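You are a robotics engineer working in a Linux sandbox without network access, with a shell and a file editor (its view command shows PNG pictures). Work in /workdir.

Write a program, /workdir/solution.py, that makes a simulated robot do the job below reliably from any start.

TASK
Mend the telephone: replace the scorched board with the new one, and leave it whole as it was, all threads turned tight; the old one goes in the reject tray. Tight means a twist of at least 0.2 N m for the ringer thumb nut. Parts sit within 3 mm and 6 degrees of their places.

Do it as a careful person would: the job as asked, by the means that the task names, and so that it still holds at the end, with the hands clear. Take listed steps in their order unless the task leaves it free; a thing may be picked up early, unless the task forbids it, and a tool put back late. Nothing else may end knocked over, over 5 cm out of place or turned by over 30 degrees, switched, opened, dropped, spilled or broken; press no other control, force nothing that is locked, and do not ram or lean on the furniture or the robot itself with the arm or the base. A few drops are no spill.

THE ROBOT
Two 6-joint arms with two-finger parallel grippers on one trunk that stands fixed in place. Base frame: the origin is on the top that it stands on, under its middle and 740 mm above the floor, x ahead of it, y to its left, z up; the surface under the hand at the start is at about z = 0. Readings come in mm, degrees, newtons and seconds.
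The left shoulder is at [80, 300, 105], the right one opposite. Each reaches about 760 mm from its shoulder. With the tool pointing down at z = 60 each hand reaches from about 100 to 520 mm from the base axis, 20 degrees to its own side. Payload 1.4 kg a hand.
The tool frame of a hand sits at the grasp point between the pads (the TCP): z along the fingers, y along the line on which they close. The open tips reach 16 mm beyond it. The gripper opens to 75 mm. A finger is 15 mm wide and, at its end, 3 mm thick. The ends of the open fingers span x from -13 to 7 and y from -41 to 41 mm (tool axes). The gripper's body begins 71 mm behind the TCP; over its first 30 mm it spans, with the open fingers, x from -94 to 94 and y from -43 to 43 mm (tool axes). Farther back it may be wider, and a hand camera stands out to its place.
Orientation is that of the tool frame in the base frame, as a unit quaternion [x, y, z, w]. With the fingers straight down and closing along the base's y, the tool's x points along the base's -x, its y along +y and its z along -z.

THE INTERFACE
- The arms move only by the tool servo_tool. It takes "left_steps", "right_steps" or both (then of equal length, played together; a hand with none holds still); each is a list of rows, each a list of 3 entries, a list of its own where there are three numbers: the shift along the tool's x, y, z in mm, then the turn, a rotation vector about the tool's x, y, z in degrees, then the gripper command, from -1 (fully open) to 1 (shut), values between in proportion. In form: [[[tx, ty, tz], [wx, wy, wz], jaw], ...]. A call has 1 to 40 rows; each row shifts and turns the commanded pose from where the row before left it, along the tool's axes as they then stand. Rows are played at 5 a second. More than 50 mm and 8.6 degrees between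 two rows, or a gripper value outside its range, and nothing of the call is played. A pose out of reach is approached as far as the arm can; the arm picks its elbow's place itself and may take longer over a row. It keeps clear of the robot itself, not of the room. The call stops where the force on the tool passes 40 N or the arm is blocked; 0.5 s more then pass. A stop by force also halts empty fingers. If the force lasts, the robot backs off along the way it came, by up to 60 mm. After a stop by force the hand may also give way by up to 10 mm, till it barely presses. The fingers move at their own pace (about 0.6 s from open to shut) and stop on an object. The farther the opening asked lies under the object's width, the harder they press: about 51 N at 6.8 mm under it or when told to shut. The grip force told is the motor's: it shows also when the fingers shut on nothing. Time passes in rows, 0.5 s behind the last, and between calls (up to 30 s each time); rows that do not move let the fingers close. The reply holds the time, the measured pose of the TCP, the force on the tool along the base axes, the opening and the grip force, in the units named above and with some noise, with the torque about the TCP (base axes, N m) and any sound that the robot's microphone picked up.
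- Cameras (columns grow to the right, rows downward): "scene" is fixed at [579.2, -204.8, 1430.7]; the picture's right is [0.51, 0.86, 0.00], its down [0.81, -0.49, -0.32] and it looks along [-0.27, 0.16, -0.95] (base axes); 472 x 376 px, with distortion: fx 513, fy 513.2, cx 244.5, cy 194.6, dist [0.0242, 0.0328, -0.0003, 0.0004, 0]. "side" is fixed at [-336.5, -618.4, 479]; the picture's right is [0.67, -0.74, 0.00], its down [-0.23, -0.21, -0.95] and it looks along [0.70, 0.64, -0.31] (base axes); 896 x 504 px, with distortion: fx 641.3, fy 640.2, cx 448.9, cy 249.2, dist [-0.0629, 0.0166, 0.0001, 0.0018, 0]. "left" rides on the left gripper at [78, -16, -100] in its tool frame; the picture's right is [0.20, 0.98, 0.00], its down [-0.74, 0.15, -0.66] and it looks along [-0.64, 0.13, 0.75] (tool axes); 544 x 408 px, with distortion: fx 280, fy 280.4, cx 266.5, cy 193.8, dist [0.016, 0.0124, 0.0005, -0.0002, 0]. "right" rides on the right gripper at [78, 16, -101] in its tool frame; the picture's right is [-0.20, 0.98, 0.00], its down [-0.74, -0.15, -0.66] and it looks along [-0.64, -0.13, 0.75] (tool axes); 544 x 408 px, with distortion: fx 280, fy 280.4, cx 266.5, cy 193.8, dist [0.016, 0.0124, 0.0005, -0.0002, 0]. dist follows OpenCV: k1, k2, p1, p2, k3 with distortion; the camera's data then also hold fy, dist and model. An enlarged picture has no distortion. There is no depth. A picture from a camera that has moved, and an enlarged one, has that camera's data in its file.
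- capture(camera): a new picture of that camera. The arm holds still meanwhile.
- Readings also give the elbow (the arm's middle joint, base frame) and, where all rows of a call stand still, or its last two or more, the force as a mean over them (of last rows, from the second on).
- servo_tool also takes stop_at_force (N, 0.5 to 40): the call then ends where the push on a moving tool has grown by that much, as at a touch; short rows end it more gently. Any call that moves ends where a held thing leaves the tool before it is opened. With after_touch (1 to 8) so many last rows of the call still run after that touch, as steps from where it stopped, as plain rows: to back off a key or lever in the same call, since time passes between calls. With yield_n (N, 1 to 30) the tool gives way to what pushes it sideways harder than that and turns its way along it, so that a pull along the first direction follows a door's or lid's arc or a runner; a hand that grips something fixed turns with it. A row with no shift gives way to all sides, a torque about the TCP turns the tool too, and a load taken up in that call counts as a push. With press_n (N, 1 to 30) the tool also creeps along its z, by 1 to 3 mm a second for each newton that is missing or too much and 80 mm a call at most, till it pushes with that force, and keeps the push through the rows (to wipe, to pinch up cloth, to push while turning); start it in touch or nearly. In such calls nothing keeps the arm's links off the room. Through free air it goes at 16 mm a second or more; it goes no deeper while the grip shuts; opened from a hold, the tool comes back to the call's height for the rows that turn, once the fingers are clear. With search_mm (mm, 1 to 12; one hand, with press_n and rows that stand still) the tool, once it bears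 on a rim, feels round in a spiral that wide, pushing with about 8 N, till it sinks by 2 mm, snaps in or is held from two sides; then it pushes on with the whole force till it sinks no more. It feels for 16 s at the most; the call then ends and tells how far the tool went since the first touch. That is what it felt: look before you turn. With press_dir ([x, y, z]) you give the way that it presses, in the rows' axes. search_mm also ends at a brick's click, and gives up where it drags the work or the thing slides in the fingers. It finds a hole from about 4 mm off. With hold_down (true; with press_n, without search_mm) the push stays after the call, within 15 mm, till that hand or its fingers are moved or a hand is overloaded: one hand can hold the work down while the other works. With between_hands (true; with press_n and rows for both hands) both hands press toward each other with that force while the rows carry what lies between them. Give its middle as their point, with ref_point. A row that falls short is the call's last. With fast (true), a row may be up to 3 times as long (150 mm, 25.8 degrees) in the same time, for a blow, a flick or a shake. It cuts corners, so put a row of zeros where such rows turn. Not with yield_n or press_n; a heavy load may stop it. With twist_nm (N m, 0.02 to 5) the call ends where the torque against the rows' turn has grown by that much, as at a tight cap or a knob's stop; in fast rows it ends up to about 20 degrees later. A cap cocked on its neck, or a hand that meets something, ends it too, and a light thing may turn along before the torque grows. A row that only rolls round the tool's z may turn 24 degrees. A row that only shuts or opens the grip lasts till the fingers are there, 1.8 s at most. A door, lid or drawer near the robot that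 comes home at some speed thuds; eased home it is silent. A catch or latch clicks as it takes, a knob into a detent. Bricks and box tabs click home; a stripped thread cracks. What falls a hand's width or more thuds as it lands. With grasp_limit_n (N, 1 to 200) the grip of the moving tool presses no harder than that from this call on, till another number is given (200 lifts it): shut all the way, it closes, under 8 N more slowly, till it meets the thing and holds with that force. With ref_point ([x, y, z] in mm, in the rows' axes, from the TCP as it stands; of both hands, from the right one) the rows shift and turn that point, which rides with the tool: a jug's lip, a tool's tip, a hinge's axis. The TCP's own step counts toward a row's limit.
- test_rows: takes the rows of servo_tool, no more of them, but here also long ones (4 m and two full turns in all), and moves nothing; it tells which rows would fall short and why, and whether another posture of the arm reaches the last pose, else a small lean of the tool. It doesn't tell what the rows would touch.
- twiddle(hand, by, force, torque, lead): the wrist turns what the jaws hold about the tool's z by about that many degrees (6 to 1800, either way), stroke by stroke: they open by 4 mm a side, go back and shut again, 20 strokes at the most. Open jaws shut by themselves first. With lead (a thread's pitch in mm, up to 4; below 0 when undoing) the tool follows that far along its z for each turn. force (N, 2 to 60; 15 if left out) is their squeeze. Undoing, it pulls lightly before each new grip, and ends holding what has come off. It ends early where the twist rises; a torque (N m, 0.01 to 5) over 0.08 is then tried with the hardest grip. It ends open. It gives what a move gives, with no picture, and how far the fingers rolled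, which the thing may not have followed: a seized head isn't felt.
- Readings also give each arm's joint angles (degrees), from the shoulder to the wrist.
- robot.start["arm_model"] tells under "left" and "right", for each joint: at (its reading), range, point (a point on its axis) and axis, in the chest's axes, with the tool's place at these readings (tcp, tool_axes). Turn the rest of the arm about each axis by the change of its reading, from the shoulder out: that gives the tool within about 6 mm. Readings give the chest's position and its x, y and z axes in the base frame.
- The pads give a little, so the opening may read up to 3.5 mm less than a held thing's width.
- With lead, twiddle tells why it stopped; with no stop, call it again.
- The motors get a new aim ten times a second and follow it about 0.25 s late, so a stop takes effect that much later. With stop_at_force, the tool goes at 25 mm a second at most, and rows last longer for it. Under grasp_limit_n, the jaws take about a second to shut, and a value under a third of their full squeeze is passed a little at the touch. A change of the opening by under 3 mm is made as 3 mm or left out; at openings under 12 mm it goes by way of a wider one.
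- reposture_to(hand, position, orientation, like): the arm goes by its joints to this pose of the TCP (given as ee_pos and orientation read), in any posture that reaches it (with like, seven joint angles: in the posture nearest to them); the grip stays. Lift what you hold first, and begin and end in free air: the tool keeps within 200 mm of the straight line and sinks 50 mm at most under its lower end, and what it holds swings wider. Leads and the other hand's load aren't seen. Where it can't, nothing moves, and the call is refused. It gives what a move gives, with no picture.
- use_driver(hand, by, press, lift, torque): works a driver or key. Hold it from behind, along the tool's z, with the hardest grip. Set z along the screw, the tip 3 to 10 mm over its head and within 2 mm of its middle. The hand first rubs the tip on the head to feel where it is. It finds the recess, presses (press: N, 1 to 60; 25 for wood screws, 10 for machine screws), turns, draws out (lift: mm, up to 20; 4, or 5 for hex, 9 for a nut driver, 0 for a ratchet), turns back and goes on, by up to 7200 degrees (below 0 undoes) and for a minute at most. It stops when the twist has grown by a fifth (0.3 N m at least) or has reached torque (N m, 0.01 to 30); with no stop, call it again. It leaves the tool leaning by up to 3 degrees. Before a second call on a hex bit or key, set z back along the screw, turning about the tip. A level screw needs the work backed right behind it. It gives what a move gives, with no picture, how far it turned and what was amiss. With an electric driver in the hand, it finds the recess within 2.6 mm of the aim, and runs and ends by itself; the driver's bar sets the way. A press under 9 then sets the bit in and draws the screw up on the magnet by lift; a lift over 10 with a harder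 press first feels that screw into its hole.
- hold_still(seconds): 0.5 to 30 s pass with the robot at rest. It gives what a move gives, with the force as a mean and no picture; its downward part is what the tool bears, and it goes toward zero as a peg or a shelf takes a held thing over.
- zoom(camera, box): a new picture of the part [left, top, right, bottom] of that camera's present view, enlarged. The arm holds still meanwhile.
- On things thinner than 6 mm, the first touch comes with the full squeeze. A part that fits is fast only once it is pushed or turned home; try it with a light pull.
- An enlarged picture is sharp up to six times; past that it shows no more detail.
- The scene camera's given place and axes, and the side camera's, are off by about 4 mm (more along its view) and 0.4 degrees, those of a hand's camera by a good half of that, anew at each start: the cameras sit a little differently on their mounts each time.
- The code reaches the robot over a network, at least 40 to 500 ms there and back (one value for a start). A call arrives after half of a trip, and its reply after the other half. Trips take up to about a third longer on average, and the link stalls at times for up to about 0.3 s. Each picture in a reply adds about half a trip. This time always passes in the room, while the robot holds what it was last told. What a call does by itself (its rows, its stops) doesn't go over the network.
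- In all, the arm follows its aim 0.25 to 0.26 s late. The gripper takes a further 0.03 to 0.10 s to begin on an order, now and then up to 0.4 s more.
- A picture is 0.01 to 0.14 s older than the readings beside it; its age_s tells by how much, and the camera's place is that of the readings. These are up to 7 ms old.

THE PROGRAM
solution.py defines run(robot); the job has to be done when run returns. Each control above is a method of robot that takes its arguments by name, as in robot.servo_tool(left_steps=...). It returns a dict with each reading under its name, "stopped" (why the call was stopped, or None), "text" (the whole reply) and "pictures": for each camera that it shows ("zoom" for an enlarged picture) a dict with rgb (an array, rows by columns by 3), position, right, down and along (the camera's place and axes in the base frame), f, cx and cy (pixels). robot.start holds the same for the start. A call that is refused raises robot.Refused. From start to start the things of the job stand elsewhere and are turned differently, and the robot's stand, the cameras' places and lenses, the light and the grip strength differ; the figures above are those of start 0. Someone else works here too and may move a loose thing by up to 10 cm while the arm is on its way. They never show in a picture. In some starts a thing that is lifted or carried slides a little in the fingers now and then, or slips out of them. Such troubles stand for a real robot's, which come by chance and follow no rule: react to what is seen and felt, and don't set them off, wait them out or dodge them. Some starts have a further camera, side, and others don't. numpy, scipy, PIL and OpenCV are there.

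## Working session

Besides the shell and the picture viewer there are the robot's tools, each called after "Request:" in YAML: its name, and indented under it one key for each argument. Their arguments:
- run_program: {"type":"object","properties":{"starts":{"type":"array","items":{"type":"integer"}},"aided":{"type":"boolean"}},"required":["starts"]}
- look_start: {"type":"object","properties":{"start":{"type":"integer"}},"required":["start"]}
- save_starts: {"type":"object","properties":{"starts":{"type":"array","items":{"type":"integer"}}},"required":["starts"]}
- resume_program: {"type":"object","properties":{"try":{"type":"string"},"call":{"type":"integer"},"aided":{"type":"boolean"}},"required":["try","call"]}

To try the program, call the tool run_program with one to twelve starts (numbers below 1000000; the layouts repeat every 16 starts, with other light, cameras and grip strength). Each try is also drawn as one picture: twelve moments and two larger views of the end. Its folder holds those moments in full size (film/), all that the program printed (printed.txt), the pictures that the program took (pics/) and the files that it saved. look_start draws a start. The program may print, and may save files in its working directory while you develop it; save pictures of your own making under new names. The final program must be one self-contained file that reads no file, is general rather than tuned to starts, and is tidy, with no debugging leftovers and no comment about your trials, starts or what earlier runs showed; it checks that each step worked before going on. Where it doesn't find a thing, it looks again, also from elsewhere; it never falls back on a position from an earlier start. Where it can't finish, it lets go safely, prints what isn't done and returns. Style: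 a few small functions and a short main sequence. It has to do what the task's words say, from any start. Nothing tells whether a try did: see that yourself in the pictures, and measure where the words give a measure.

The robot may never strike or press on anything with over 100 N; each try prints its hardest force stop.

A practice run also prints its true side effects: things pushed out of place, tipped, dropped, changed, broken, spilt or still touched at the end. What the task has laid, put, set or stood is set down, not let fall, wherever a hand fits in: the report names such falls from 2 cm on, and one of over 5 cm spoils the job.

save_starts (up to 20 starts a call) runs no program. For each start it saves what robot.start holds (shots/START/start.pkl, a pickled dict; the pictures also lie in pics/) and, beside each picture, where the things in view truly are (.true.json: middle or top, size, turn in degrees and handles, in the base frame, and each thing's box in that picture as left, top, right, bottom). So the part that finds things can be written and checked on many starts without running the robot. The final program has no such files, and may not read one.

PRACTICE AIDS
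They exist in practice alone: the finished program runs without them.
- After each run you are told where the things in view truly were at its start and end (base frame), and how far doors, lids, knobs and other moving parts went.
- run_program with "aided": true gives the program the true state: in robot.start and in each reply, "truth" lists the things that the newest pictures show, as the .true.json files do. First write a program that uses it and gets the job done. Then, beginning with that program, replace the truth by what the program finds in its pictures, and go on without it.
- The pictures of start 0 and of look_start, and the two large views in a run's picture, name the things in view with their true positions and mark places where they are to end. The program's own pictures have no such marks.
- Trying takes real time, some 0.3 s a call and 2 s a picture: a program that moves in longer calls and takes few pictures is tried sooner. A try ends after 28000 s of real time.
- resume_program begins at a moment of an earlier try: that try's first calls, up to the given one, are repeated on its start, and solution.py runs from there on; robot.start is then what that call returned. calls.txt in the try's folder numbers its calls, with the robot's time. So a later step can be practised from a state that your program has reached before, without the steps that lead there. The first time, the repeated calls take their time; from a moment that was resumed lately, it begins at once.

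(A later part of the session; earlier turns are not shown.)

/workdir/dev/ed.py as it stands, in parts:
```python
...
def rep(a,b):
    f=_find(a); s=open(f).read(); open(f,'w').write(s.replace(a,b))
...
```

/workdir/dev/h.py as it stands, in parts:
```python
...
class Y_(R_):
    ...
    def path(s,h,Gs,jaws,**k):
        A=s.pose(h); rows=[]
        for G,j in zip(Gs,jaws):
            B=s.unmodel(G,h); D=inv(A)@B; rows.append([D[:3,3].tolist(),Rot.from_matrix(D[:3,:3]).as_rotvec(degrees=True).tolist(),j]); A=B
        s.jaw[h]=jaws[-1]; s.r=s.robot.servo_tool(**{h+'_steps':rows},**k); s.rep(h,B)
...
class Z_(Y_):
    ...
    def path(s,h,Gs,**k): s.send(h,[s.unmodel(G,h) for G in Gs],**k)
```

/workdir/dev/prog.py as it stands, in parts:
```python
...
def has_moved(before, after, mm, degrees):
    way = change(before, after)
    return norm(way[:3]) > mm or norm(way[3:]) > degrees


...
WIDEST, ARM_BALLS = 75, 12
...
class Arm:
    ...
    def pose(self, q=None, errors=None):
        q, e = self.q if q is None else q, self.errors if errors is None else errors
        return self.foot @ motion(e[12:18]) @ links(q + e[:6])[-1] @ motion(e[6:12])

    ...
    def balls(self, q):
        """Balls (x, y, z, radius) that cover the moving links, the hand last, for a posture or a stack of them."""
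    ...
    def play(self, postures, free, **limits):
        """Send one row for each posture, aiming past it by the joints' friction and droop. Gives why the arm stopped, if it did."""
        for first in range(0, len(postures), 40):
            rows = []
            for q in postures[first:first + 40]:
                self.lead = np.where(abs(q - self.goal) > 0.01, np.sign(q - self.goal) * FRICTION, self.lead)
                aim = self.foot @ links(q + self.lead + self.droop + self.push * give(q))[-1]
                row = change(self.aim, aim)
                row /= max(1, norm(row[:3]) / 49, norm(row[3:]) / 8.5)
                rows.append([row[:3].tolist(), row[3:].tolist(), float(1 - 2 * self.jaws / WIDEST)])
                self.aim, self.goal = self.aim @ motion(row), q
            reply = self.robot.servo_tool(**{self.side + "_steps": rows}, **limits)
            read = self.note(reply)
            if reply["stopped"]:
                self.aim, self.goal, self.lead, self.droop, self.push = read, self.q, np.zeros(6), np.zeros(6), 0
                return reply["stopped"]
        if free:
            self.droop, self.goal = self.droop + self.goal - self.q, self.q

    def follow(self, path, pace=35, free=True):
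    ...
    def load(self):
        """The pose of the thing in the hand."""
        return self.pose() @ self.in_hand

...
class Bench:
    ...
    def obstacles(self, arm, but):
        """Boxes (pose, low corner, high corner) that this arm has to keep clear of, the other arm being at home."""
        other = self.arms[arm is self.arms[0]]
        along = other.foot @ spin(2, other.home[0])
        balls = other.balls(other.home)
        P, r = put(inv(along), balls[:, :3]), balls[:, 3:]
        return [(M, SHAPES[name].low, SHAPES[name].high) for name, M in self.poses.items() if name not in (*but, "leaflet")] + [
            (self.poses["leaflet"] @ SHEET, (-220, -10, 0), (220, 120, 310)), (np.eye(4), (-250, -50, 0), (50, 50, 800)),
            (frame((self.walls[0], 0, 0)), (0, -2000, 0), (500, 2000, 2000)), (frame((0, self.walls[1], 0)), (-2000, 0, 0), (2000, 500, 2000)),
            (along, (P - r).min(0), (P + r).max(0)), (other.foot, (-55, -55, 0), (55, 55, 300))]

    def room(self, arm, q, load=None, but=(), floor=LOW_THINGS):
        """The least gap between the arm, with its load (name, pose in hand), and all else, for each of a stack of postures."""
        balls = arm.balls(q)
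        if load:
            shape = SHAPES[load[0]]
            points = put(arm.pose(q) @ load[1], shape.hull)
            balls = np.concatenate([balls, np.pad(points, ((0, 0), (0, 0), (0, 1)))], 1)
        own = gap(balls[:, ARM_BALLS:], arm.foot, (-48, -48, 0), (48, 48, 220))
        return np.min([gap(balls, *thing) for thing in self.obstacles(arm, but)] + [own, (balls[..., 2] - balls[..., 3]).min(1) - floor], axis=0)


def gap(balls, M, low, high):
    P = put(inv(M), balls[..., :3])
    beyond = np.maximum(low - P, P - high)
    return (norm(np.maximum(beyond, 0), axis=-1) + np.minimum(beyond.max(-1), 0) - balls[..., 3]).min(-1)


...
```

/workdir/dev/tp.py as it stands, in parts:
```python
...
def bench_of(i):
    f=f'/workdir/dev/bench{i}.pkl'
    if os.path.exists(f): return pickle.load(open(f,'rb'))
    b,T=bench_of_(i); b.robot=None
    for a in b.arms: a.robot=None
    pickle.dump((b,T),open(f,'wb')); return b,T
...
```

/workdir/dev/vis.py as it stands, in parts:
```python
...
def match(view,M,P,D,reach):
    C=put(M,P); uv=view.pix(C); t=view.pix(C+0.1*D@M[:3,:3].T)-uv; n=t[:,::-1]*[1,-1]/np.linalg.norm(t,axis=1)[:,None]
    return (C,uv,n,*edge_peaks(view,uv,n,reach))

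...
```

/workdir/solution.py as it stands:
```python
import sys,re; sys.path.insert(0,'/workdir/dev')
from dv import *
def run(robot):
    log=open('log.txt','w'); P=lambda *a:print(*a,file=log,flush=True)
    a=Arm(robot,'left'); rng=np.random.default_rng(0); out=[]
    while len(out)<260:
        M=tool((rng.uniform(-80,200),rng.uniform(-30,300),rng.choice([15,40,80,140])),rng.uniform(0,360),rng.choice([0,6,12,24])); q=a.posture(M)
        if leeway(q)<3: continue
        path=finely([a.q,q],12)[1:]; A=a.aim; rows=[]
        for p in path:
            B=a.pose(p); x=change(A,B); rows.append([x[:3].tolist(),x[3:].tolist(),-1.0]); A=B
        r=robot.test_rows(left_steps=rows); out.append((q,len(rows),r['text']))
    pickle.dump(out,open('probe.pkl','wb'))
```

```bash
cd /workdir/dev; cat p6_skills.py
```

```text
# ---------------------------------------------------------------- looking with a hand's camera

def around(bench, arm, but):
    """All that may hide something from the hand's camera, as (shape, pose)."""
    held = [(SHAPES[arm.held], arm.load())] if arm.held and arm.held not in but else []
    return bench.shapes((*but, "tray", "pad")) + [arm.fingers()] + held


def recognise(view, shape, expected, cov, others):
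    """The pose of a thing at rest that may have been moved from where it is expected, or None."""
    matches, loose = [], cov + spread((10, 10, 0), (0, 0, 6))
    size = (shape.high - shape.low)[:2].min()
    for radius, turns in ((0, [0]), (30, [-10, -5, 0, 5, 10]), (130, range(-60, 61, 10))):
        start = scan(view, shape, expected, radius, turns, min(max(radius / 12, 3), size / 5), others)[1]
        if radius > 30:
            start = scan(view, shape, start, 12, range(-6, 7, 3), 2, others)[1]
        M, _, edges = fit(view, shape, start, loose, others, reaches=(12, 8, 5, 3))
        matches.append((edges, scan(view, shape, M, 0, [0], 2, others)[0], M))
        edges, colour, M = max(matches, key=lambda match: match[0] * match[1])
        if radius and edges > 0.3 and colour > 0.25:
            return M
    return None


def look(bench, arm, name, view=None):
    """Find a thing at rest, by the whole pile that it lies in, and learn the arm's errors from it. Gives the thing's pose."""
    view, root, pile = view or arm.view(), bench.root(name), bench.pile(name)
    shape, others, floor = joined(pile), around(bench, arm, pile), bench.poses[root][2, 3]
    if not arm.mark or arm.mark[0] != root:
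        arm.watch(root, bench.poses[root])
    expected, cov, J = arm.expect()
    rough = recognise(view, shape, expected, cov, others)
    if rough is None:
        raise Lost(root)
    off = change(expected, rough)
    if off @ np.linalg.solve(cov + spread(1, 0.3), off) > 30:
        arm.watch(root, level(rough, floor))
        expected, cov, J = arm.expect()
    M = arm.learn(expected, cov, J, *fit(view, shape, expected, cov, others, rough, (3, 3))[:2])
    bench.shift(root, level(M, floor))
    return M @ pile[name]


def see_held(bench, arm, view):
    """Find how the thing in the hand sits between the fingers now."""
    pads = inv(arm.in_hand) @ frame(PAD)
    M, _, quality = fit(view, SHAPES[arm.held], arm.load(), spread((1.5, 0.7, 1.5), (1, 2, 1), pads), [arm.fingers()])
    arm.in_hand = inv(arm.pose()) @ M


def look_with_load(bench, arm, name):
    view = arm.view()
    see_held(bench, arm, view)
    return look(bench, arm, name, view)


def train(bench, arm, name):
    """Before an arm's first use, learn its errors by looking at one thing from several sides."""
    if arm.trained:
        return
    arm.find_fingers()
    arm.watch(name, bench.poses[name], (3, 3, 1.2))
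    postures, been = viewpoints(bench, arm, put(bench.poses[name], (0, 0, 20)), 200, 330), []
    for _ in range(min(3, len(postures))):
        novelty = np.min([norm(postures - q, axis=1) for q in been], axis=0, initial=80) if been else 0
        travel(bench, arm, postures[(novelty - norm(postures - arm.q, axis=1) / 10).argmax()])
        look(bench, arm, name)
        been.append(arm.q)
    arm.trained = True


# ---------------------------------------------------------------- taking and putting

def reach_for(bench, name, grip):
    """Bring the open fingers round a thing, by eye."""
    arm, planned = grip.arm, bench.poses[name]
    train(bench, arm, bench.root(name))
    arm.jaws = grip.wide
    for _ in range(3):
        M = bench.poses[name]
        travel(bench, arm, arm.posture(hover(arm, name, M, grip.hand)))
        look(bench, arm, name)
        if has_moved(planned, bench.poses[name], 40, 12):
            raise Trouble(f"the {name} has been moved")
        if not has_moved(M, bench.poses[name], 5, 3):
            break
    arm.glide(raised(bench.poses[name], NEAR + 6) @ grip.hand)
    M = look(bench, arm, name)
    if has_moved(arm.pose(), raised(M, NEAR + 6) @ grip.hand, 2.5, 2):
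        arm.settle(raised(M, NEAR + 4) @ grip.hand, 1.5)
    arm.glide(M @ grip.hand, 8)
    if has_moved(arm.pose(), M @ grip.hand, 5, 3):
        arm.relax()
        raise Trouble(f"the fingers met something on the way to the {name}")
    arm.settle(M @ grip.hand, 1)


def shut_on(arm, name, width):
    arm.open_to(0)
    arm.mark = None
    if not width - 5 < arm.opening < width + 2.5:
        raise Trouble(f"the fingers missed the {name}")


def take(bench, name, grip):
    """Note that the shut fingers hold a thing."""
    arm = grip.arm
    arm.held, arm.grip, arm.in_hand = name, grip, inv(arm.pose()) @ look(bench, arm, name)
    del bench.poses[name]
    bench.seated.discard(name)


def lift(bench, arm):
    M = arm.load()
    arm.glide(raised(arm.pose(), NEAR), 6, False)
    arm.settle(hover(arm, arm.held, M, inv(arm.in_hand)), 3)
    see_held(bench, arm, arm.view())


def pick(bench, name, grip):
    if not bench.holder(name):
        reach_for(bench, name, grip)
        shut_on(grip.arm, name, grip.width)
        take(bench, name, grip)
        lift(bench, grip.arm)


def carry(bench, arm, goal):
    travel(bench, arm, arm.posture(hover(arm, arm.held, goal, inv(arm.in_hand))))


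def touch_down(arm, M):
    """Lower the thing in the hand toward a pose till something holds it up. Gives how far above that pose it stopped."""
    for depth in (8, 14, 20):
        arm.glide(raised(M, -depth) @ inv(arm.in_hand), 6, False)
        above = arm.pose()[2, 3] - (M @ inv(arm.in_hand))[2, 3]
        if above + depth > 4:
            return above
    raise Trouble(f"nothing holds the {arm.held} up")


def release(bench, arm, floor):
    """Open the fingers round a thing that stands by itself."""
    arm.relax()
    bench.poses[arm.held] = level(arm.load(), floor)
    arm.held = arm.mark = None
    arm.open_to(arm.grip.wide)


def withdraw(bench, arm, name):
    M, hand = bench.poses[name], inv(bench.poses[name]) @ arm.pose()
    arm.glide(raised(arm.pose(), NEAR), 8)
    arm.glide(hover(arm, name, M, hand))


def set_down(bench, arm, goal):
    """Stand the thing in the hand on the table or in the tray."""
    name = arm.held
    see_held(bench, arm, arm.view())
    arm.settle(raised(goal, 10) @ inv(arm.in_hand), 2.5)
    if touch_down(arm, goal) > 6:
        raise Trouble(f"something is in the way of the {name}")
    release(bench, arm, goal[2, 3])
    withdraw(bench, arm, name)
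    look(bench, arm, name)


# ---------------------------------------------------------------- seating parts

def line_up(bench, arm, offset):
    """Bring the part in the hand to this pose in the base's frame, by eye. Gives the base's pose."""
    for _ in range(4):
        base = look_with_load(bench, arm, "base")
        if not has_moved(arm.load(), base @ offset, 0.9, 0.7):
            break
        arm.settle(base @ offset @ inv(arm.in_hand), 0.6)
    return base


def misfit(name, M, seat):
    """How far a part is off its seat: sideways, in turn, and upward at its highest corner."""
    offset, shape = inv(seat) @ M, SHAPES[name]
    return norm(offset[:2, 3]), abs(yaw_of(offset)), put(offset, shape.hull * (1, 1, 0))[:, 2].max()


def hops(step, count):
    """Sideways shifts on a honeycomb, from its middle outward."""
    shifts = np.array([(i + j / 2, j * 0.866, 0) for i, j in product(range(-3, 4), repeat=2)]) * step
    return shifts[np.argsort(norm(shifts, axis=1), kind="stable")][:count]


def lower_onto_base(bench, arm):
    """Lower the part in the hand onto its seat, a little to one side after another if it stays up."""
    name = arm.held
    for shift in hops(2.2, 7):
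        offset = frame(SEATS[name] + shift)
        base = line_up(bench, arm, raised(offset, NEAR - 2))
        touch_down(arm, base @ offset)
        arm.mark = None
        look_with_load(bench, arm, "base")
        if misfit(name, arm.load(), bench.seat(name))[2] < (6 if name == "housing" else 3.5):
            return
        arm.glide(raised(base @ offset, NEAR) @ inv(arm.in_hand), 8)
    raise Trouble(f"the {name} doesn't go onto its seat")


def inspect(bench, arm, name):
    """How far a part that has been let go on the base is off its seat."""
    view = arm.view()
    seat = look(bench, arm, "base", view) @ frame(SEATS[name])
    M = fit(view, SHAPES[name], bench.poses[name], spread(3, 2), around(bench, arm, [name]))[0]
    bench.poses[name] = bench.seat(name) @ inv(seat) @ M
    return misfit(name, M, seat)


def fetch(bench, name):
    """Get a thing into a hand and over its goal, putting it down on the way if no single grip will do."""
    if needs_regrip(bench, name):
        put_aside(bench, name)
    move = choose_grip(bench, name, *goals_of(bench, name))
    if not move.grip:
        raise Trouble(f"the {name} is out of reach")
    pick(bench, name, move.grip)
    return move.grip.arm, move.goal


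def put_back(bench, name):
    arm, goal = fetch(bench, name)
    carry(bench, arm, goal)
    look_with_load(bench, arm, "base")
    arm.glide(raised(bench.seat(name), NEAR + 4) @ inv(arm.in_hand), 10)
    lower_onto_base(bench, arm)
    if name == "housing":
        for force in (10, 20, 30, 15, 0):
            arm.press(force)
    release(bench, arm, SEATS[name][2])
    withdraw(bench, arm, name)
    sideways, turn, up = inspect(bench, arm, name)
    if sideways > 2 or turn > 3 or up > 2.5:
        raise Trouble(f"the {name} is off its seat")
    bench.poses[name] = bench.seat(name)
    bench.seated.add(name)


# ---------------------------------------------------------------- the nuts

def nut_height(bench, arm, name):
    """Look at the telephone and at a nut on its stud. Gives how far the nut is above its seat."""
    view = arm.view()
    nut = look(bench, arm, name, view)
    M = fit(view, SHAPES[name], nut, spread((0.4, 0.4, 2), 0.3), around(bench, arm, [name]), reaches=(6, 3, 3))[0]
    bench.poses[name] = raised(bench.poses[name], M[2, 3] - nut[2, 3])
    return bench.poses[name][2, 3] - SEATS[name][2]


def round_nut(bench, name, sweep, last):
    """The postures that take the hand round a nut to this heading in the telephone's frame."""
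    middle = (sweep.low + sweep.high) / 2
    now = (yaw_of(inv(bench.poses[name]) @ sweep.arm.pose()) - middle) % 360 - 180 + middle
    path = sweep.arm.posture(bench.poses[name] @ spin(2, np.linspace(now, last, 20)) @ hand_at(NUT_HEAD, 0, sweep.tilt))
    if leeway(path).min() < 0:
        raise Trouble(f"the way round the {name} is out of reach")
    return path


def stroke(bench, name, sweep, last, **limits):
    """Turn the gripped nut, pressing on it so that the telephone stays put. Gives why the stroke ended early, if it did."""
    arm, path = sweep.arm, round_nut(bench, name, sweep, last)
    arm.press(10)
    stopped = arm.play(paced(np.vstack([arm.goal, path]), 35), False, **limits)
    arm.relax()
    return stopped


def regrip(bench, name, sweep, heading):
    """Let go of a nut, go round it and grip it at this heading."""
    arm = sweep.arm
    arm.open_to(NUT_WIDE)
    arm.mark = None
    look(bench, arm, name)
    arm.follow(round_nut(bench, name, sweep, heading))
    nut_height(bench, arm, name)
    arm.settle(bench.poses[name] @ hand_at(NUT_HEAD, heading, sweep.tilt), 1.3)
    shut_on(arm, name, NUT_WIDTH)


def unscrew(bench, name, grip):
    """Turn a nut till it comes off, and lift it."""
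    arm, sweep = grip.arm, choose_sweep(bench, name, grip.arm, grip.tilt)
    reach_for(bench, name, grip._replace(hand=hand_at(NUT_HEAD, sweep.low, grip.tilt)))
    shut_on(arm, name, grip.width)
    for done in np.arange(1, 80) * (sweep.high - sweep.low) / 360:
        stroke(bench, name, sweep, sweep.high)
        if done > 12:
            break
        if bench.poses[name][2, 3] - SEATS[name][2] > 5 or done > 6.4:
            gripped = arm.pose()
            arm.glide(raised(gripped, 9), 4, False)
            if arm.pose()[2, 3] - gripped[2, 3] > 6:
                arm.held, arm.grip, arm.in_hand = name, grip, inv(gripped) @ bench.poses.pop(name)
                bench.seated.discard(name)
                return lift(bench, arm)
            arm.glide(gripped, 4, False)
        regrip(bench, name, sweep, sweep.low)
    raise Trouble(f"the {name} doesn't come off")


def start_nut(bench, arm, yaw):
    """Lower the nut in the hand over its stud: it is on where it sinks below the height at which its rim rests on the stud."""
    name = arm.held
    seat = frame(SEATS[name], yaw)
    base, rim = line_up(bench, arm, raised(seat, 12)), None
    for shift in [np.array([3.8, 0, 0]), *hops(1.6, 19)]:
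        M = base @ seat @ frame(shift)
        arm.settle(raised(M, 12) @ inv(arm.in_hand), 0.6)
        height = touch_down(arm, raised(M, 7))
        if height < (rim or -9) - 1.6:
            return
        rim = max(rim or -9, height)
        arm.glide(raised(M, 12) @ inv(arm.in_hand), 8)
    raise Trouble(f"the {name} doesn't find its stud")


def screw_on(bench, name):
    arm, _ = fetch(bench, name)
    grip, sweep = arm.grip, choose_sweep(bench, name, arm, arm.grip.tilt)
    yaw = sweep.high - yaw_of(inv(arm.in_hand)) - 180
    carry(bench, arm, bench.seat(name) @ spin(2, yaw))
    look_with_load(bench, arm, "base")
    arm.glide(raised(bench.seat(name), NEAR) @ spin(2, yaw) @ inv(arm.in_hand), 10)
    start_nut(bench, arm, yaw)
    arm.held, bench.poses[name] = None, raised(bench.seat(name), 6)
    bench.seated.add(name)
    stops = 0
    for _ in range(int(10 * 360 / (sweep.high - sweep.low))):
        stops = stops + 1 if stroke(bench, name, sweep, sweep.low, twist_nm=0.3) else 0
        if stops == 2:
            break
        regrip(bench, name, sweep, sweep.high)
    arm.open_to(grip.wide)
    height = nut_height(bench, arm, name)
    withdraw(bench, arm, name)
    if stops < 2 or height > 1.2:
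        raise Trouble(f"the {name} isn't tight")


# ---------------------------------------------------------------- the job

def put_aside(bench, name):
    grip = way_aside(bench, name).grip
    if name in NUTS and name in bench.seated:
        unscrew(bench, name, grip)
    pick(bench, name, grip)
    goal = way_aside(bench, name).goal
    carry(bench, grip.arm, goal)
    set_down(bench, grip.arm, goal)


def bring_near(bench, name):
    plan_places(bench, name)
    if name in bench.places:
        put_aside(bench, name)


def reject(bench, name):
    arm, goal = fetch(bench, name)
    offset = inv(bench.poses["tray"]) @ goal
    carry(bench, arm, goal)
    look_with_load(bench, arm, "tray")
    carry(bench, arm, bench.poses["tray"] @ offset)
    set_down(bench, arm, bench.poses["tray"] @ offset)


STEPS = [(bring_near, "new board"), *((put_aside, name) for name in TAKEN_OFF[:-1]), (reject, "scorched board"), (put_back, "new board"),
         (put_back, "ringer"), (screw_on, NUTS[0]), (screw_on, NUTS[1]), (put_back, "keypad"), (put_back, "housing"), (put_back, "handset")]


def attempt(bench, step, name):
    step(bench, name)


def run(robot):
    bench = Bench(robot)
    survey(bench)
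    for step, name in STEPS:
        attempt(bench, step, name)
    for arm in bench.arms:
        go_home(bench, arm)
```

```bash
cd /workdir/dev; cat wrap.py res.sh build.sh ed.py; cat tp.py; cat t15.py; ls
```

```text
"""dev wrapper: logging, drawings, state pickles, resume"""
import os,sys,time,pickle,json,traceback; os.environ['OMP_NUM_THREADS']='1'
sys.path.insert(0,'/workdir/dev')
from dv import *
from PIL import Image
class G: n=0; t=0; log=None; truth={}; k=0; bench=None; recs=[]; moves=[]; depth=0
def L(*a): print(f'{G.n:4d} {G.t:5.0f} '+' '*G.depth,*a,file=G.log,flush=True)
def r1(x): return np.round(np.asarray(x,float),1).tolist()
SKIP=('left_','right_','chest','time','stops so','stopped','truth')
class Proxy:
    def __init__(s,robot): s.robot=robot; s.start=robot.start; s.Refused=robot.Refused
    def __getattr__(s,name):
        f=getattr(s.robot,name)
        def call(**k):
            r=f(**k); G.n+=1; G.t=r.get('time',G.t); G.last=r
            if r.get('truth'): G.truth=truths(r['truth'])
            if name=='servo_tool':
                extra=[l for l in r['text'].split('\n') if l and not l.startswith(SKIP) and 'joints allow' not in l]
                if r['stopped'] or extra: L('  !',(r['stopped'] or '')[:150],[e[:150] for e in extra])
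            return r
        return call
def hook(name,after=None,show=True):
    f=getattr(prog,name)
    def g(*a,**k):
        if show: L(name,*[x for x in a if isinstance(x,(str,int,float))],*[f'{x.arm.side} tilt{x.tilt}' for x in a if isinstance(x,Grip)])
        G.depth+=1
        try: r=f(*a,**k)
        finally: G.depth-=1
        if after: after(r,*a,**k)
        return r
    setattr(prog,name,g)
def save(view,items,tag,rec):
    G.k+=1; name=f'v{G.n:04d}_{tag.replace(" ","")}'
    Image.fromarray(draw(view,items,1.5)).save('dbg/'+name+'.jpg',quality=85)
    pickle.dump((cv2.imencode('.png',view.rgb)[1],np.packbits(view.clear),view.pose,view.f,view.centre,rec),open('dbg/'+name+'.pkl','wb'))
def vs_truth(name,M):
    T=G.truth.get('nut' if name in NUTS else name)
    if not T: return ''
    N,tilt=min(T,key=lambda t:norm(t[0][:3,3]-M[:3,3])); return f'T{r1(change(N,M)[[0,1,2,5]])} {tilt}'
def install():
    fit0,scan0=prog.fit,prog.scan
    def fit_(*a,**k): r=fit0(*a,**k); G.fits.append(r[2]); return r
    def scan_(*a,**k):
        r=scan0(*a,**k)
        if a[3]==0 and a[5]==2: G.scans.append(r[0])
        return r
    G.fits,G.scans=[],[]; prog.fit,prog.scan=fit_,scan_
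    look0=prog.look
    def look(bench,arm,name,view=None):
        view=view or arm.view(); root=bench.root(name); before=bench.poses[root]; G.fits,G.scans=[],[]; P0=arm.pose()
        rec=dict(root=root,poses=dict(bench.poses),pile=bench.pile(name),hand=P0,opening=arm.opening,held=arm.held,in_hand=arm.in_hand)
        try: M=look0(bench,arm,name,view)
        except Lost:
            L('LOST',root,np.round(G.fits,2),np.round(G.scans,2)); save(view,[(joined(bench.pile(name)),before)]+prog.around(bench,arm,bench.pile(name)),'lost_'+root,rec); raise
        R=M@inv(bench.pile(name)[name]); back=P0@inv(arm.pose()); rec['found']=back@R
        L('look',root,np.round(G.fits,2),np.round(G.scans,2),'moved',r1(change(before,R)),'arm',r1(change(P0,arm.pose())[:3]),vs_truth(root,R))
        save(view,[(s,back@N) for s,N in [(joined(bench.pile(name)),R),arm.fingers()]+([(SHAPES[arm.held],arm.load())] if arm.held else [])],root,rec)
        return M
    prog.look=look
    held0=prog.see_held
    def see_held(bench,arm,view):
        G.fits=[]; before=arm.in_hand; rec=dict(held=arm.held,in_hand=before,hand=arm.pose(),opening=arm.opening)
        try: held0(bench,arm,view)
        finally:
            L('held',arm.held,np.round(G.fits,2),'slid',r1(change(inv(before),inv(arm.in_hand))),'o',arm.opening,vs_truth(arm.held,arm.load()) if arm.held else '')
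            if arm.held: save(view,[(SHAPES[arm.held],arm.load()),arm.fingers()],'held_'+arm.held,rec)
    prog.see_held=see_held
    play0=Arm.play
    def play(arm,postures,free,**k):
        r=play0(arm,postures,free,**k); G.moves.append((G.n,arm.side,joints(inv(arm.foot)@arm.aim),arm.q,arm.force,arm.torque,arm.held,arm.push,free,r,arm.droop)); return r
    Arm.play=play
    settle0=Arm.settle
    def settle(arm,M,*a,**k):
        n=G.n; settle0(arm,M,*a,**k); L('settle',G.n-n,r1(change(M,arm.pose())))
    Arm.settle=settle
    open0=Arm.open_to
    def open_to(arm,w):
        P=arm.pose(); open0(arm,w); L('jaws',w,'->',arm.opening,r1(change(P,arm.pose())[:3]))
    Arm.open_to=open_to
    press0=Arm.press
    def press(arm,f):
        P=arm.pose(); press0(arm,f)
        if f: L('press',f,r1(arm.pose()[:3,3]-P[:3,3]),'F',arm.force)
    Arm.press=press
    ff0=Arm.find_fingers
    def ff(arm):
        m=arm.mount; G.fits=[]; ff0(arm); L('fingers',arm.side,np.round(G.fits,2),r1(change(m,arm.mount)))
    Arm.find_fingers=ff
    for n in ('reach_for','lift','set_down','carry','lower_onto_base','plan_places','unscrew','start_nut','withdraw'): hook(n)
    for n in ('touch_down','misfit','nut_height'): hook(n,lambda r,*a,n=n,**k:L(n,r1(r)),False)
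    hook('stroke',lambda r,bench,name,sw,last,**k:L('stroke to',last,'at',round(yaw_of(inv(bench.poses['base'])@sw.arm.pose())+180),'F',*G.moves[-2][4:6],'off',r1(put(inv(bench.poses[name])@sw.arm.pose(),PAD))),False)
    hook('survey',lambda r,b:L({n:r1([*M[:2,3],yaw_of(M)]) for n,M in b.poses.items() if n not in SEATS or n=='new board'},b.walls))
    att=prog.attempt
    def attempt(bench,step,name):
        k=[i for i,s in enumerate(prog.STEPS) if s[1]==name and s[0].__name__==step.__name__][0]
        dump(bench,f'state{k}.pkl',k); L('==== STEP',k,step.__name__,name,'real',round(time.time()-G.t0))
        if k>=G.stop: raise SystemExit
        return att(bench,step,name)
    prog.attempt=attempt
def dump(bench,f,k):
    r=bench.robot; bench.robot=None
    for a in bench.arms: a.robot=None
    pickle.dump((bench,k,G.n),open(f,'wb')); bench.robot=r
    for a in bench.arms: a.robot=r
def run(robot,resume=None,stop=99):
    os.makedirs('dbg',exist_ok=True); G.log=open('log.txt','w'); G.t0=time.time(); G.stop=stop; install(); p=Proxy(robot)
    if resume:
        bench,k,G.n=pickle.load(open(resume,'rb')); bench.robot=p
        for a in bench.arms: a.robot=p
        prog.Bench=lambda r:bench; prog.survey=lambda b:setattr(prog,'Bench',Bench); keep=prog.attempt
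        def attempt(b,step,name):
            if [i for i,s in enumerate(prog.STEPS) if s[1]==name and s[0].__name__==step.__name__][0]>=k: keep(b,step,name)
        prog.attempt=attempt
    try: prog.run(p); L('DONE')
    except SystemExit: L('STOPPED')
    except Exception: L('EXC',"".join(l for l in traceback.format_exc().splitlines(True) if "prog.py" in l or not l.startswith(" "))[-700:])
    finally: pickle.dump(G.moves,open('moves.pkl','wb')); L('real',round(time.time()-G.t0))
#!/bin/sh
# res.sh run step stop
R="'/workdir/runs/$1/state$2.pkl',"
cat > /workdir/solution.py <<F
import sys; sys.path.insert(0,'/workdir/dev')
import wrap
def run(robot): wrap.run(robot, ${1:+"$R"} stop=${3:-99})
F
cd /workdir/dev; sh build.sh
[ -n "$1" ] && grep "STEP $2 " /workdir/runs/$1/log.txt
true
#!/bin/sh
cd /workdir/dev; cat p[0-9]_*.py > prog.py
"""tiny editing helpers"""
import glob,re
def _find(t):
    fs=[f for f in sorted(glob.glob('/workdir/dev/p[0-9]_*.py')) if t in open(f).read()]
    assert len(fs)==1 and open(fs[0]).read().count(t)==1,(t,fs)
    return fs[0]
def rep(a,b):
    f=_find(a); s=open(f).read(); open(f,'w').write(s.replace(a,b))
def redef(new,name=None):
    """replace a function or method (by name of the first def in new, or name)"""
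    new=new.strip('\n'); ind=re.match(r' *',new).group() if new else ''
    name=name or re.search(r'def (\w+)',new).group(1)
    if name.startswith('.'): ind,name='    ',name[1:]
    head='\n'+ind+f'def {name}('; f=_find(head); s=open(f).read(); a=s.index(head)+1
    m=re.search(r'\n\n+(?= {0,%d}\S)'%len(ind),s[a:]); b=a+m.start() if m else len(s.rstrip('\n'))
    if not new: b=a+m.end() if m else len(s)
    open(f,'w').write(s[:a]+new+s[b:])
import sys,os; sys.path.insert(0,'/workdir/dev')
from dv import *
from ts import Fake
def bench_of(i):
    f=f'/workdir/dev/bench{i}.pkl'
    if os.path.exists(f): return pickle.load(open(f,'rb'))
    b,T=bench_of_(i); b.robot=None
    for a in b.arms: a.robot=None
    pickle.dump((b,T),open(f,'wb')); return b,T
def follow(a,path,*x,**k): a.q=a.goal=np.array(path[-1],float)
prog.Arm.follow=follow
def bench_of_(i):
    r=Fake(i); b=Bench(r); prog.HOME,keep=FOLDED,prog.HOME
    order=[0,2,1]; r.d['scene']=[r.d['scene'][k] for k in order]
    def follow(a,path,*x,**k): a.q=a.goal=np.array(path[-1],float)
    def srch(view,shape,c,rad,oth,turns=ALL_ROUND):
        if len(turns)<20 and i in (5,7,15): return 1,(frame((620,740,0),-90) if i==5 else r.T['leaflet'])
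        return search(view,shape,c,rad,oth,turns)
    prog.search=srch
    prog.Arm.follow=follow; survey(b); prog.HOME=keep
    for a in b.arms: a.home=a.q=a.goal=HOME+(a.home[0],0,0,0,0,0)
    return b,r.T
def tray_goals(b): return np.array([b.poses['tray']@frame((0,0,4),a) for a in (0,180)])
def pic(b,arms=()):
    im=((b.headroom>0)[...,None]*np.array([90,110,140])).astype(np.uint8).repeat(3,0).repeat(3,1)
    px=lambda P:((P[:,1::-1]-GRID[0,0,1::-1])*.3+1).astype(np.int32)
    for n,M in b.poses.items():
        S=SHAPES[n]; c=(S.low+S.high)/2; cv2.polylines(im,[px(put(M,rect(*(S.high-S.low)[:2],0,*c[:2])))],True,(255,255,255) if n in b.seated else (255,255,0))
    return np.ascontiguousarray(im[::-1,::-1][40:330])
if __name__=='__main__':
  ims=[]
  for i in map(int,sys.argv[1:]):
    b,T=bench_of(i); t=time.time(); txt=[]
    def do(name,c,g,goal):
        if g is None: txt.append(f'{name} FAIL'); return
        a=g.arm
        try:
            a.jaws=g.wide; travel(b,a,hover(a,name,b.poses[name],g.hand)); del b.poses[name]; b.seated.discard(name); a.held,a.in_hand,a.jaws=name,inv(g.hand),g.width
            travel(b,a,hover(a,name,goal,g.hand))
        except Trouble as e:
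            txt.append('!!way'); load=a.held and (a.held,a.in_hand); G=a.posture(hover(a,name,goal if a.held else b.poses[name],g.hand))
            print('   ',i,name,e,a.held,a.goal.round(),G.round(),b.room(a,np.array([a.goal,G,a.home]),load),[np.array([gap(a.balls(q),*t) for t in b.obstacles(a,())])[-6:].round() for q in (a.goal,G)]); a.q=a.goal=a.home
        a.held=None; b.poses[name]=goal; txt.append(f'{name[:4]} {a.side[0]}{g.tilt}:{c:.0f}')
    try: plan_places(b,['new board','handset','housing','keypad',*NUTS,'ringer','scorched board'])
    except Trouble: print(i,'NO PLAN'); ims.append(pic(b)); continue
    if 'new board' in b.places: txt.append('RELAY'); do('new board',*choose_grip(b,'new board',b.places.pop('new board')[None],steepest=48))
    for name in ('handset','housing','keypad','left nut','right nut','ringer'):
        do(name,*choose_grip(b,name,b.places[name][None]))
    ims.append(pic(b))
    for name in ('scorched board','new board'):
        if name in b.places: txt.append('RELAY'); do(name,*choose_grip(b,name,b.places[name][None],steepest=48)); ims[-1]=pic(b)
        do(name,*choose_grip(b,name,*goals_of(b,name)))
    b.seated.add('new board')
    for name in ('ringer','left nut','right nut','keypad','housing','handset'):
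        do(name,*choose_grip(b,name,*goals_of(b,name))); b.seated.add(name)
    print(i,round(time.time()-t),' '.join(txt),flush=True)
  mont(ims,2,out=f'/tmp/p{sys.argv[1]}.png')
from tp import *
import re
o=pickle.load(open('../runs/025_start0/probe.pkl','rb')); b,T=bench_of(0); a=b.arms[0]
Q=np.array([q for q,n,t in o]); lab=[]
for q,n,t in o:
    m=re.match(r'left hand would fall short: row ([\d, ]+)',t); lab.append(bool(m) and n in map(int,m.group(1).replace(',',' ').split()))
lab=np.array(lab); B=a.balls(Q); P=a.pose(Q)[:,:3,3]
own=gap(B[:,ARM_BALLS:],a.foot,(-48,-48,0),(48,48,220)); print(lab.sum(),len(lab),'own',np.sort(own[~lab])[:8])
res=[]
for x0,x1,y,z in product((-250,-100,-60),range(0,120,10),range(80,220,10),(30,60,100,150,200,800)):
    g=gap(B,np.eye(4),(x0,-y,0),(x1,y,z)); pred=(g<0)|(own<0)
    res.append(((pred!=lab).sum(),(lab&~pred).sum(),x0,x1,y,z))
print(np.array(sorted(res)[:6])); print(np.array(sorted(res,key=lambda r:(r[1],r[0]))[:6]))
_,_,x0,x1,y,z=sorted(res)[0]; g=gap(B,np.eye(4),(x0,-y,0),(x1,y,z))
for k in np.where(((g<0)|(own<0))!=lab)[0]: print(lab[k],P[k].round(),Q[k].round(),g[k].round(),own[k].round(),o[k][2][28:100] if lab[k] else '')
__pycache__
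ba.py
bench0.pkl
bench1.pkl
bench10.pkl
bench11.pkl
bench12.pkl
bench13.pkl
bench14.pkl
bench15.pkl
bench2.pkl
bench3.pkl
bench4.pkl
bench5.pkl
bench6.pkl
bench7.pkl
bench8.pkl
bench9.pkl
build.sh
dv.py
ed.py
h.py
models.py
mont.py
p1_vision.py
p2_models.py
p3_arm.py
p4_bench.py
p5_plan.py
p6_skills.py
params.json
prog.py
res.sh
t1.py
t10.py
t11.py
t12.py
t13.py
t14.py
t15.py
t2.py
t3.py
t4.py
t5.py
t6.py
t7.py
t8.py
t9.py
tp.py
tp.sh
ts.py
vis.py
wrap.py
```

```bash
cd /workdir/dev
cat dv.py; cat > t16.py <<'E'
from tp import *
import re
o=pickle.load(open('../runs/025_start0/probe.pkl','rb')); b,T=bench_of(0); a=b.arms[0]
Q=np.array([q for q,n,t in o]); lab=[]
for q,n,t in o:
    m=re.match(r'left hand would fall short: row ([\d, ]+)',t); lab.append(bool(m) and n in map(int,m.group(1).replace(',',' ').split()))
lab=np.array(lab); B=a.balls(Q); P=a.pose(Q)[:,:3,3]
own=gap(B[:,ARM_BALLS:],a.foot,(-48,-48,0),(48,48,220))
print(lab.sum(),len(lab))
res=[]
for om,x1,y,z,el in product((0,6,12,18,24),range(0,120,10),range(80,220,20),(60,100,150,200,300),(130,135,138,180)):
    g=gap(B,np.eye(4),(-250,-y,0),(x1,y,z)); m=gap(B,np.eye(4),(-250,-50,0),(50,50,800)); pred=(g<6)|(own-om<6)|(Q[:,2]>el)|(m<6)
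    res.append(((lab&~pred).sum(),(~lab&pred).sum(),om,x1,y,z,el))
res=np.array(sorted(res))
for k in range(8): print(res[res[:,0]==k][:2])
print(o[int(np.where(lab)[0][0])][2])
E
python3 t16.py
```

```text
"""dev helpers for prog"""
import sys,pickle,json,time,glob; sys.path.insert(0,'/workdir/dev')
import prog; from prog import *
from mont import mont
np.set_printoptions(precision=2, suppress=True, linewidth=170)
def draw(view,items,scale=2,mask=True):
    im=view.rgb.copy()
    if mask: im[view.clear==0]=im[view.clear==0]*0.6+np.array([0,50,50])
    im=cv2.resize(im,None,fx=scale,fy=scale,interpolation=cv2.INTER_CUBIC)
    for k,(shape,M) in enumerate(items):
        P,D=outline(view,shape,M,[(s,N) for s,N in items if N is not M])
        if len(P):
          for u,v in (view.pixels(put(M,P))+.5)*scale-.5: cv2.circle(im,(int(round(u*16)),int(round(v*16))),9,[(255,0,255),(255,255,0),(0,255,255)][k%3],-1,cv2.LINE_AA,4)
    return im
NAMES={'telephone base':'base','telephone housing':'housing','telephone handset':'handset','telephone keypad':'keypad','bell ringer':'ringer','scorched board':'scorched board','new board':'new board','antistatic pad':'pad','reject tray':'tray','leaflet':'leaflet','ringer thumb nut':'nut'}
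def truths(tr):
    out={}
    for t in tr:
        if 'centre' in t and t['name'] in NAMES:
            out.setdefault(NAMES[t['name']],[]).append((frame([*t['centre'][:2],t['foot_top_z'][0]],t['yaw']),t['tilt']))
    return out
def start(i):
    s=pickle.load(open(f'/workdir/shots/{i}/start.pkl','rb')); T={}
    for f in glob.glob(f'/workdir/shots/{i}/pics/*.true.json'):
        tr=json.load(open(f)); tr=tr['things'] if isinstance(tr,dict) else tr
        for k,v in truths(tr).items(): T.setdefault(k,[]).extend(m for m,_ in v)
    if 'base' not in T: T['base']=[level(T['housing'][0],0)]
    return s,{k:min(v,key=lambda m:norm(m[:2,3]-T['base'][0][:2,3])) for k,v in T.items()}
134 260
[[  0  68   6   0 120 150 180]
 [  0  68   6   0 140 100 180]]
[[  1  68   6   0 100 150 180]
 [  1  68   6   0 160  60 180]]
[[  2  61   0  10 180 100 180]
 [  2  61   0  10 200 100 180]]
[[  3  60   0   0 180 100 180]
 [  3  60   0   0 200 100 180]]
[[  4  60   0   0 120 150 180]
 [  4  60   0   0 140 100 180]]
[[  5  60   0   0 100 150 180]
 [  5  60   0   0 160  60 180]]
[[  6  60   0   0 120  60 180]
 [  6  60   0   0 120 100 180]]
[[  7  60   0   0  80 150 180]
 [  7  60   0   0 100 100 180]]
left hand would fall short: row 7 (row 7: the arm would meet the robot's body; short by 31.0 mm and 12.0 degrees; no clear posture reaches the last pose from here)
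```

```bash
cd /workdir; grep -n "STEP 6" -A40 runs/024_start0/log.txt | cut -c1-260; tail -3 runs/024_start0/calls.txt | cut -c1-300
```

```text
235: 362   734  ==== STEP 6 put_aside ringer real 621
236- 362   734  reach_for ringer left tilt6
237- 364   740   look base [0.52 0.52 0.52] [0.88 0.88] moved [-0.4, 0.0, 0.0, -0.0, -0.1, -0.0] arm [0.0, -0.0, 0.0] T[9.9, 3.9, 0.0, -0.9] 0
238- 366   742   look base [0.46 0.46 0.46] [0.86 0.86] moved [-0.8, 1.1, -0.0, 0.0, 0.1, 0.2] arm [-0.1, -0.1, 0.0] T[9.0, 5.0, -0.0, -0.7] 0
239- 369   746   settle 3 [-0.0, -0.1, -0.2, 0.2, -0.2, -0.1]
240- 371   749   settle 1 [0.6, -0.6, 0.3, -0.1, 0.1, -0.1]
241- 372   750  jaws 0 -> 40.2 [0.3, 0.3, 0.6]
242- 373   750  look base [0.43 0.43 0.44] [0.84 0.84] moved [0.6, -0.7, 0.3, -0.0, -0.1, -0.1] arm [0.1, 0.0, 0.2] T[9.6, 4.3, 0.3, -0.8] 0
243- 373   750  lift
244- 376   756   settle 2 [1.1, -0.0, 0.1, 0.2, -0.1, -0.0]
245- 377   756   held ringer [0.45] slid [-0.3, -0.3, 0.8, -0.7, -0.4, 0.4] o 40.2 T[8.9, 4.1, 1.7, -0.5] 0
246- 377   756  carry
247- 378   761  set_down
248- 379   761   held ringer [0.46] slid [0.1, 0.0, 0.0, -0.5, 0.1, -0.3] o 40.2 T[2.1, -8.1, 0.7, -1.5] 1
249- 380   762     !  ["left hand out of reach, approached as far as the arm can: row 4 (row 4: the arm would meet the robot's body; short by 11.0 mm and 0.0 degrees)"]
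250- 381   763     !  ["left hand out of reach, approached as far as the arm can: row 1 (row 1: the arm would meet the robot's body; short by 40.0 mm and 1.0 degrees)"]
251- 382   764     !  ["left hand out of reach, approached as far as the arm can: row 1 (row 1: the arm would meet the robot's body; short by 39.0 mm and 1.0 degrees)"]
252- 383   765     !  ["left hand out of reach, approached as far as the arm can: row 1 (row 1: the arm would meet the robot's body; short by 40.0 mm and 1.0 degrees)"]
253- 384   766     !  ["left hand out of reach, approached as far as the arm can: row 1 (row 1: the arm would meet the robot's body; short by 37.0 mm and 1.0 degrees)"]
254- 385   766     !  ["left hand out of reach, approached as far as the arm can: row 1 (row 1: the arm would meet the robot's body; short by 35.0 mm and 1.0 degrees)"]
255- 386   767     !  ["left hand out of reach, approached as far as the arm can: row 1 (row 1: the arm would meet the robot's body; short by 34.0 mm and 1.0 degrees)"]
256- 386   767   settle 7 [-3.6, 1.8, -39.8, 0.0, -0.6, 0.3]
257- 387   768      !  ["left hand out of reach, approached as far as the arm can: row 2 (row 2: the arm would meet the robot's body; short by 5.0 mm and 0.0 degrees)"]
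258- 387   768   touch_down 49.6
259- 387   768  EXC Traceback (most recent call last):
260-  File "/workdir/dev/prog.py", line 1384, in run
261-  File "/workdir/dev/prog.py", line 1377, in attempt
262-  File "/workdir/dev/prog.py", line 1354, in put_aside
263-  File "/workdir/dev/prog.py", line 1160, in set_down
264-prog.Trouble: something is in the way of the ringer
265-
266- 387   768  real 655
385 766.4 s servo_tool
386 767.2 s servo_tool
387 768.2 s servo_tool
```

```bash
cd /workdir/dev; cat > /tmp/e.py <<'E'
import sys; sys.path.insert(0,'/workdir/dev')
from ed import *
rep('''(np.eye(4), (-250, -50, 0), (50, 50, 800)),
''','''(np.eye(4), (-250, -55, 0), (55, 55, 800)),
            (np.eye(4), (-250, -150, 0), (15, 150, 160)),
''')
rep("arm.foot, (-48, -48, 0), (48, 48, 220))","arm.foot, (-56, -56, 0), (56, 56, 220))")
rep('''            if reply["stopped"]:
                self.aim, self.goal, self.lead, self.droop, self.push = read, self.q, np.zeros(6), np.zeros(6), 0
                return reply["stopped"]
        if free:
            self.droop, self.goal = self.droop + self.goal - self.q, self.q
''','''            short = "out of reach" in reply["text"] and has_moved(read, self.aim, 12, 6)
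            if reply["stopped"] or short:
                self.aim, self.goal, self.lead, self.droop, self.push = read, self.q, np.zeros(6), np.zeros(6), 0
                return reply["stopped"] or "out of reach"
        if free:
            self.droop, self.goal = np.clip(self.droop + self.goal - self.q, -8, 8), self.q
''')
E
python3 /tmp/e.py; python3 - <<'E'
import pickle,numpy as np
np.set_printoptions(precision=1,suppress=True,linewidth=200)
for r in ('022_start0','022_start3','024_start0'):
    m=pickle.load(open(f'/workdir/runs/{r}/moves.pkl','rb'))
    D=np.array([x[-1] for x in m if x[0]<379]); print(r,D.min(0),D.max(0))
E
sh res.sh 024_start0 6 99
```

```text
022_start0 [-0.4 -0.6 -1.3 -0.5 -0.6 -0.5] [0.3 0.6 0.4 0.8 0.4 0.5]
022_start3 [-1.2 -0.8 -1.  -0.5 -0.4 -0.9] [0.2 0.5 0.6 0.8 0.8 0.3]
024_start0 [-0.7 -0.3 -1.1 -0.7 -0.7 -0.8] [0.7 1.  0.6 0.5 0.4 0.9]
 362   734  ==== STEP 6 put_aside ringer real 621
```

```bash
cd /workdir/dev; sed -i 's/self.q, -8, 8), self.q/self.q, -3, 3), self.q/' p3_arm.py; sh res.sh 024_start0 6 99
```

```text
 362   734  ==== STEP 6 put_aside ringer real 621
```

Request:
resume_program:
  try: "runs/024_start0"
  call: 362
  aided: true

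```text
start 0: the program ran to its end; ended at 845 s after 65 calls; force stops 0; side effects: tel board is still touched; picture: runs/026_start0/film.png
truly, at the start (base frame, mm): telephone base middle [270.0, 72.0, 16.0], turned -91.0 degrees; new board middle [262.0, 423.0, 20.0], turned -88.0 degrees; telephone keypad middle [220.0, 73.0, 41.0], turned -91.0 degrees; telephone handset middle [322.0, 71.0, 95.0], turned -91.0 degrees; telephone housing middle [270.0, 72.0, 62.0], turned -91.0 degrees; reject tray top [345.0, -250.0, 4.0], turned -90.0 degrees; reject tray middle [345.0, -250.0, 16.0], turned -90.0 degrees; leaflet middle [576.0, 180.0, 133.0], turned -87.0 degrees; antistatic pad middle [262.0, 422.0, 4.0], turned -91.0 degrees; closure cover middle [365.0, -505.0, 22.0], turned 0.0 degrees; cover thumb nut middle [359.0, -640.0, 8.0], turned 90.0 degrees; tray thumb nut middle [485.0, -640.0, 8.0], turned 90.0 degrees; cover thumb nut middle [297.0, -640.0, 8.0], turned 90.0 degrees; cover thumb nut middle [235.0, -640.0, 8.0], turned 90.0 degrees
truly, at the end (base frame, mm): telephone base middle [269.0, 72.0, 16.0], turned -91.0 degrees; new board middle [275.0, 72.0, 86.0], turned -91.0 degrees; bell ringer middle [125.0, -464.0, 12.0], turned 53.0 degrees; telephone keypad middle [156.0, -102.0, 21.0], turned -39.0 degrees; telephone handset middle [474.0, 513.0, 24.0], turned -26.0 degrees; ringer thumb nut middle [-1.0, 482.0, 18.0], turned -154.0 degrees; ringer thumb nut middle [111.0, 463.0, 18.0], turned 20.0 degrees; telephone housing middle [344.0, 261.0, 50.0], turned -78.0 degrees; scorched board middle [346.0, -251.0, 16.0], turned -90.0 degrees; reject tray top [345.0, -250.0, 4.0], turned -90.0 degrees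; reject tray middle [345.0, -250.0, 16.0], turned -90.0 degrees; leaflet middle [576.0, 180.0, 133.0], turned -87.0 degrees; closure cover middle [365.0, -505.0, 22.0], turned 0.0 degrees; antistatic pad middle [262.0, 422.0, 4.0], turned -91.0 degrees; cover thumb nut middle [235.0, -640.0, 8.0], turned 90.0 degrees; cover thumb nut middle [297.0, -640.0, 8.0], turned 90.0 degrees
```

```bash
cd /workdir; cut -c1-200 runs/026_start0/log.txt | grep -v "settle\|jaws" | tail -60
```

```text
 362     0  ==== STEP 6 put_aside ringer real 0
 362     0  plan_places ringer
 362     0  reach_for ringer right tilt12
 365   745   look base [0.44 0.44 0.44] [0.86 0.86] moved [0.2, -2.3, -0.2, -0.0, 0.1, 0.4] arm [-0.4, 0.1, -0.4] T[10.4, 1.6, -0.2, -0.4] 0
 367   747   look base [0.45 0.45 0.45] [0.84 0.84] moved [-0.2, -0.1, 0.0, 0.0, 0.1, -0.0] arm [-0.2, 0.1, -0.0] T[10.2, 1.5, 0.0, -0.4] 0
 371   752  look base [0.45 0.45 0.45] [0.86 0.86] moved [0.9, 0.5, -0.2, 0.0, 0.0, -0.3] arm [-0.1, 0.0, -0.1] T[11.1, 2.0, -0.2, -0.7] 0
 371   752  lift
 375   757   held ringer [0.44] slid [-0.6, 0.2, 0.2, -0.0, -0.4, -0.1] o 40.0 T[13.0, 2.8, 1.2, -0.6] 1
 375   757  carry
 377   767  set_down
 378   767   held ringer [0.38] slid [1.6, -0.3, -1.1, 0.0, -0.3, -0.9] o 40.0 T[-13.4, -0.9, 0.3, -1.6] 1
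 380   772   touch_down -0.0
 382   774   withdraw ringer
 385   778   look ringer [0.41 0.41 0.41] [0.85 0.85] moved [-1.2, -0.6, -0.1, -0.0, 0.0, 0.3] arm [-0.1, -0.1, -0.7] T[-14.8, -0.4, -0.1, -0.8] 0
 385   778  ==== STEP 7 reject scorched board real 35
 385   778  reach_for scorched board right tilt6
 387   786   look base [0.59 0.59 0.59] [0.82 0.82] moved [-1.4, -0.4, -0.1, 0.1, -0.0, -0.0] arm [-0.1, -0.1, -0.1] T[9.7, 1.6, -0.1, -0.7] 0
 389   788   look base [0.62 0.62 0.61] [0.83 0.83] moved [0.9, 1.3, -0.1, 0.1, -0.1, -0.2] arm [0.2, 0.2, -0.1] T[10.6, 2.9, -0.1, -0.9] 0
 397   796  look base [0.5 0.5 0.5] [0.82 0.82] moved [-0.5, 0.2, 0.3, 0.1, -0.2, -0.1] arm [0.0, -0.0, 0.2] T[10.1, 3.2, 0.3, -0.9] 0
 397   796  lift
 400   801   held scorched board [0.57] slid [-0.2, -0.2, 0.7, 0.3, 0.2, -0.2] o 27.4 T[11.0, 2.7, 1.1, -0.6] 1
 400   801  carry
 402   805  held scorched board [0.55] slid [-0.3, -0.1, 0.4, -0.1, -0.0, -0.1] o 27.4 T[13.5, -2.2, 1.3, -0.7] 0
 402   805  look tray [0.77 0.77 0.77] [0.73 0.73] moved [2.4, -4.0, -0.2, -0.0, 0.0, -1.0] arm [-0.6, 0.4, -0.6] T[13.5, -0.6, -0.2, -0.8] 0
 402   805  carry
 403   807  set_down
 404   807   held scorched board [0.59] slid [0.1, 0.0, -0.2, 0.2, -0.0, 0.1] o 27.4 T[13.1, -2.2, 1.7, -0.6] 0
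 406   811   touch_down 0.5
 408   814   withdraw scorched board
 411   818   look scorched board [0.52 0.52 0.52] [0.26 0.26] moved [-0.1, 0.7, 0.2, 0.0, -0.1, 0.0] arm [0.1, -0.0, 0.2] T[12.3, -1.1, 0.2, -0.7] 0
 411   818  ==== STEP 8 put_back new board real 64
 411   818  reach_for new board left tilt0
 414   824   look new board [0.6 0.6 0.6] [0.76 0.76] moved [-4.6, 3.7, -0.0, -0.1, -0.0, -0.5] arm [0.3, -0.1, -0.2] T[9.0, 4.8, -0.0, -0.6] 0
 416   826   look new board [0.6  0.6  0.59] [0.76 0.76] moved [0.5, -0.1, -0.0, -0.1, -0.0, -0.1] arm [-0.0, -0.0, -0.1] T[9.4, 4.7, -0.0, -0.6] 0
 418   828   look new board [0.59 0.59 0.58] [0.77 0.77] moved [0.6, 0.7, 0.1, -0.0, -0.0, -0.0] arm [0.3, -0.1, -0.0] T[10.0, 5.4, 0.1, -0.7] 0
 421   832  look new board [0.57 0.57 0.57] [0.73 0.73] moved [0.8, 0.5, 0.0, -0.0, -0.0, -0.1] arm [0.0, 0.0, 0.0] T[9.8, 6.0, 0.0, -0.8] 0
 421   832  lift
 425   838   held new board [0.53] slid [-0.0, 0.0, 0.1, -0.0, -0.1, 0.0] o 27.4 T[9.6, 5.3, 0.7, -0.7] 0
 425   838  carry
 427   845  held new board [0.58] slid [0.1, 0.0, -0.1, 0.1, -0.0, 0.0] o 27.4 T[11.6, 1.8, 1.5, -0.8] 0
 427   845  LOST base [0.   0.03 0.  ] [0.06 0.   0.03]
 427   845  EXC Traceback (most recent call last):
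  File "/workdir/dev/prog.py", line 1386, in run
  File "/workdir/dev/prog.py", line 1379, in attempt
  File "/workdir/dev/prog.py", line 1230, in put_back
  File "/workdir/dev/prog.py", line 1054, in look_with_load
  File "/workdir/dev/prog.py", line 1034, in look
prog.Lost: the base is not to be seen

 427   845  real 86
```

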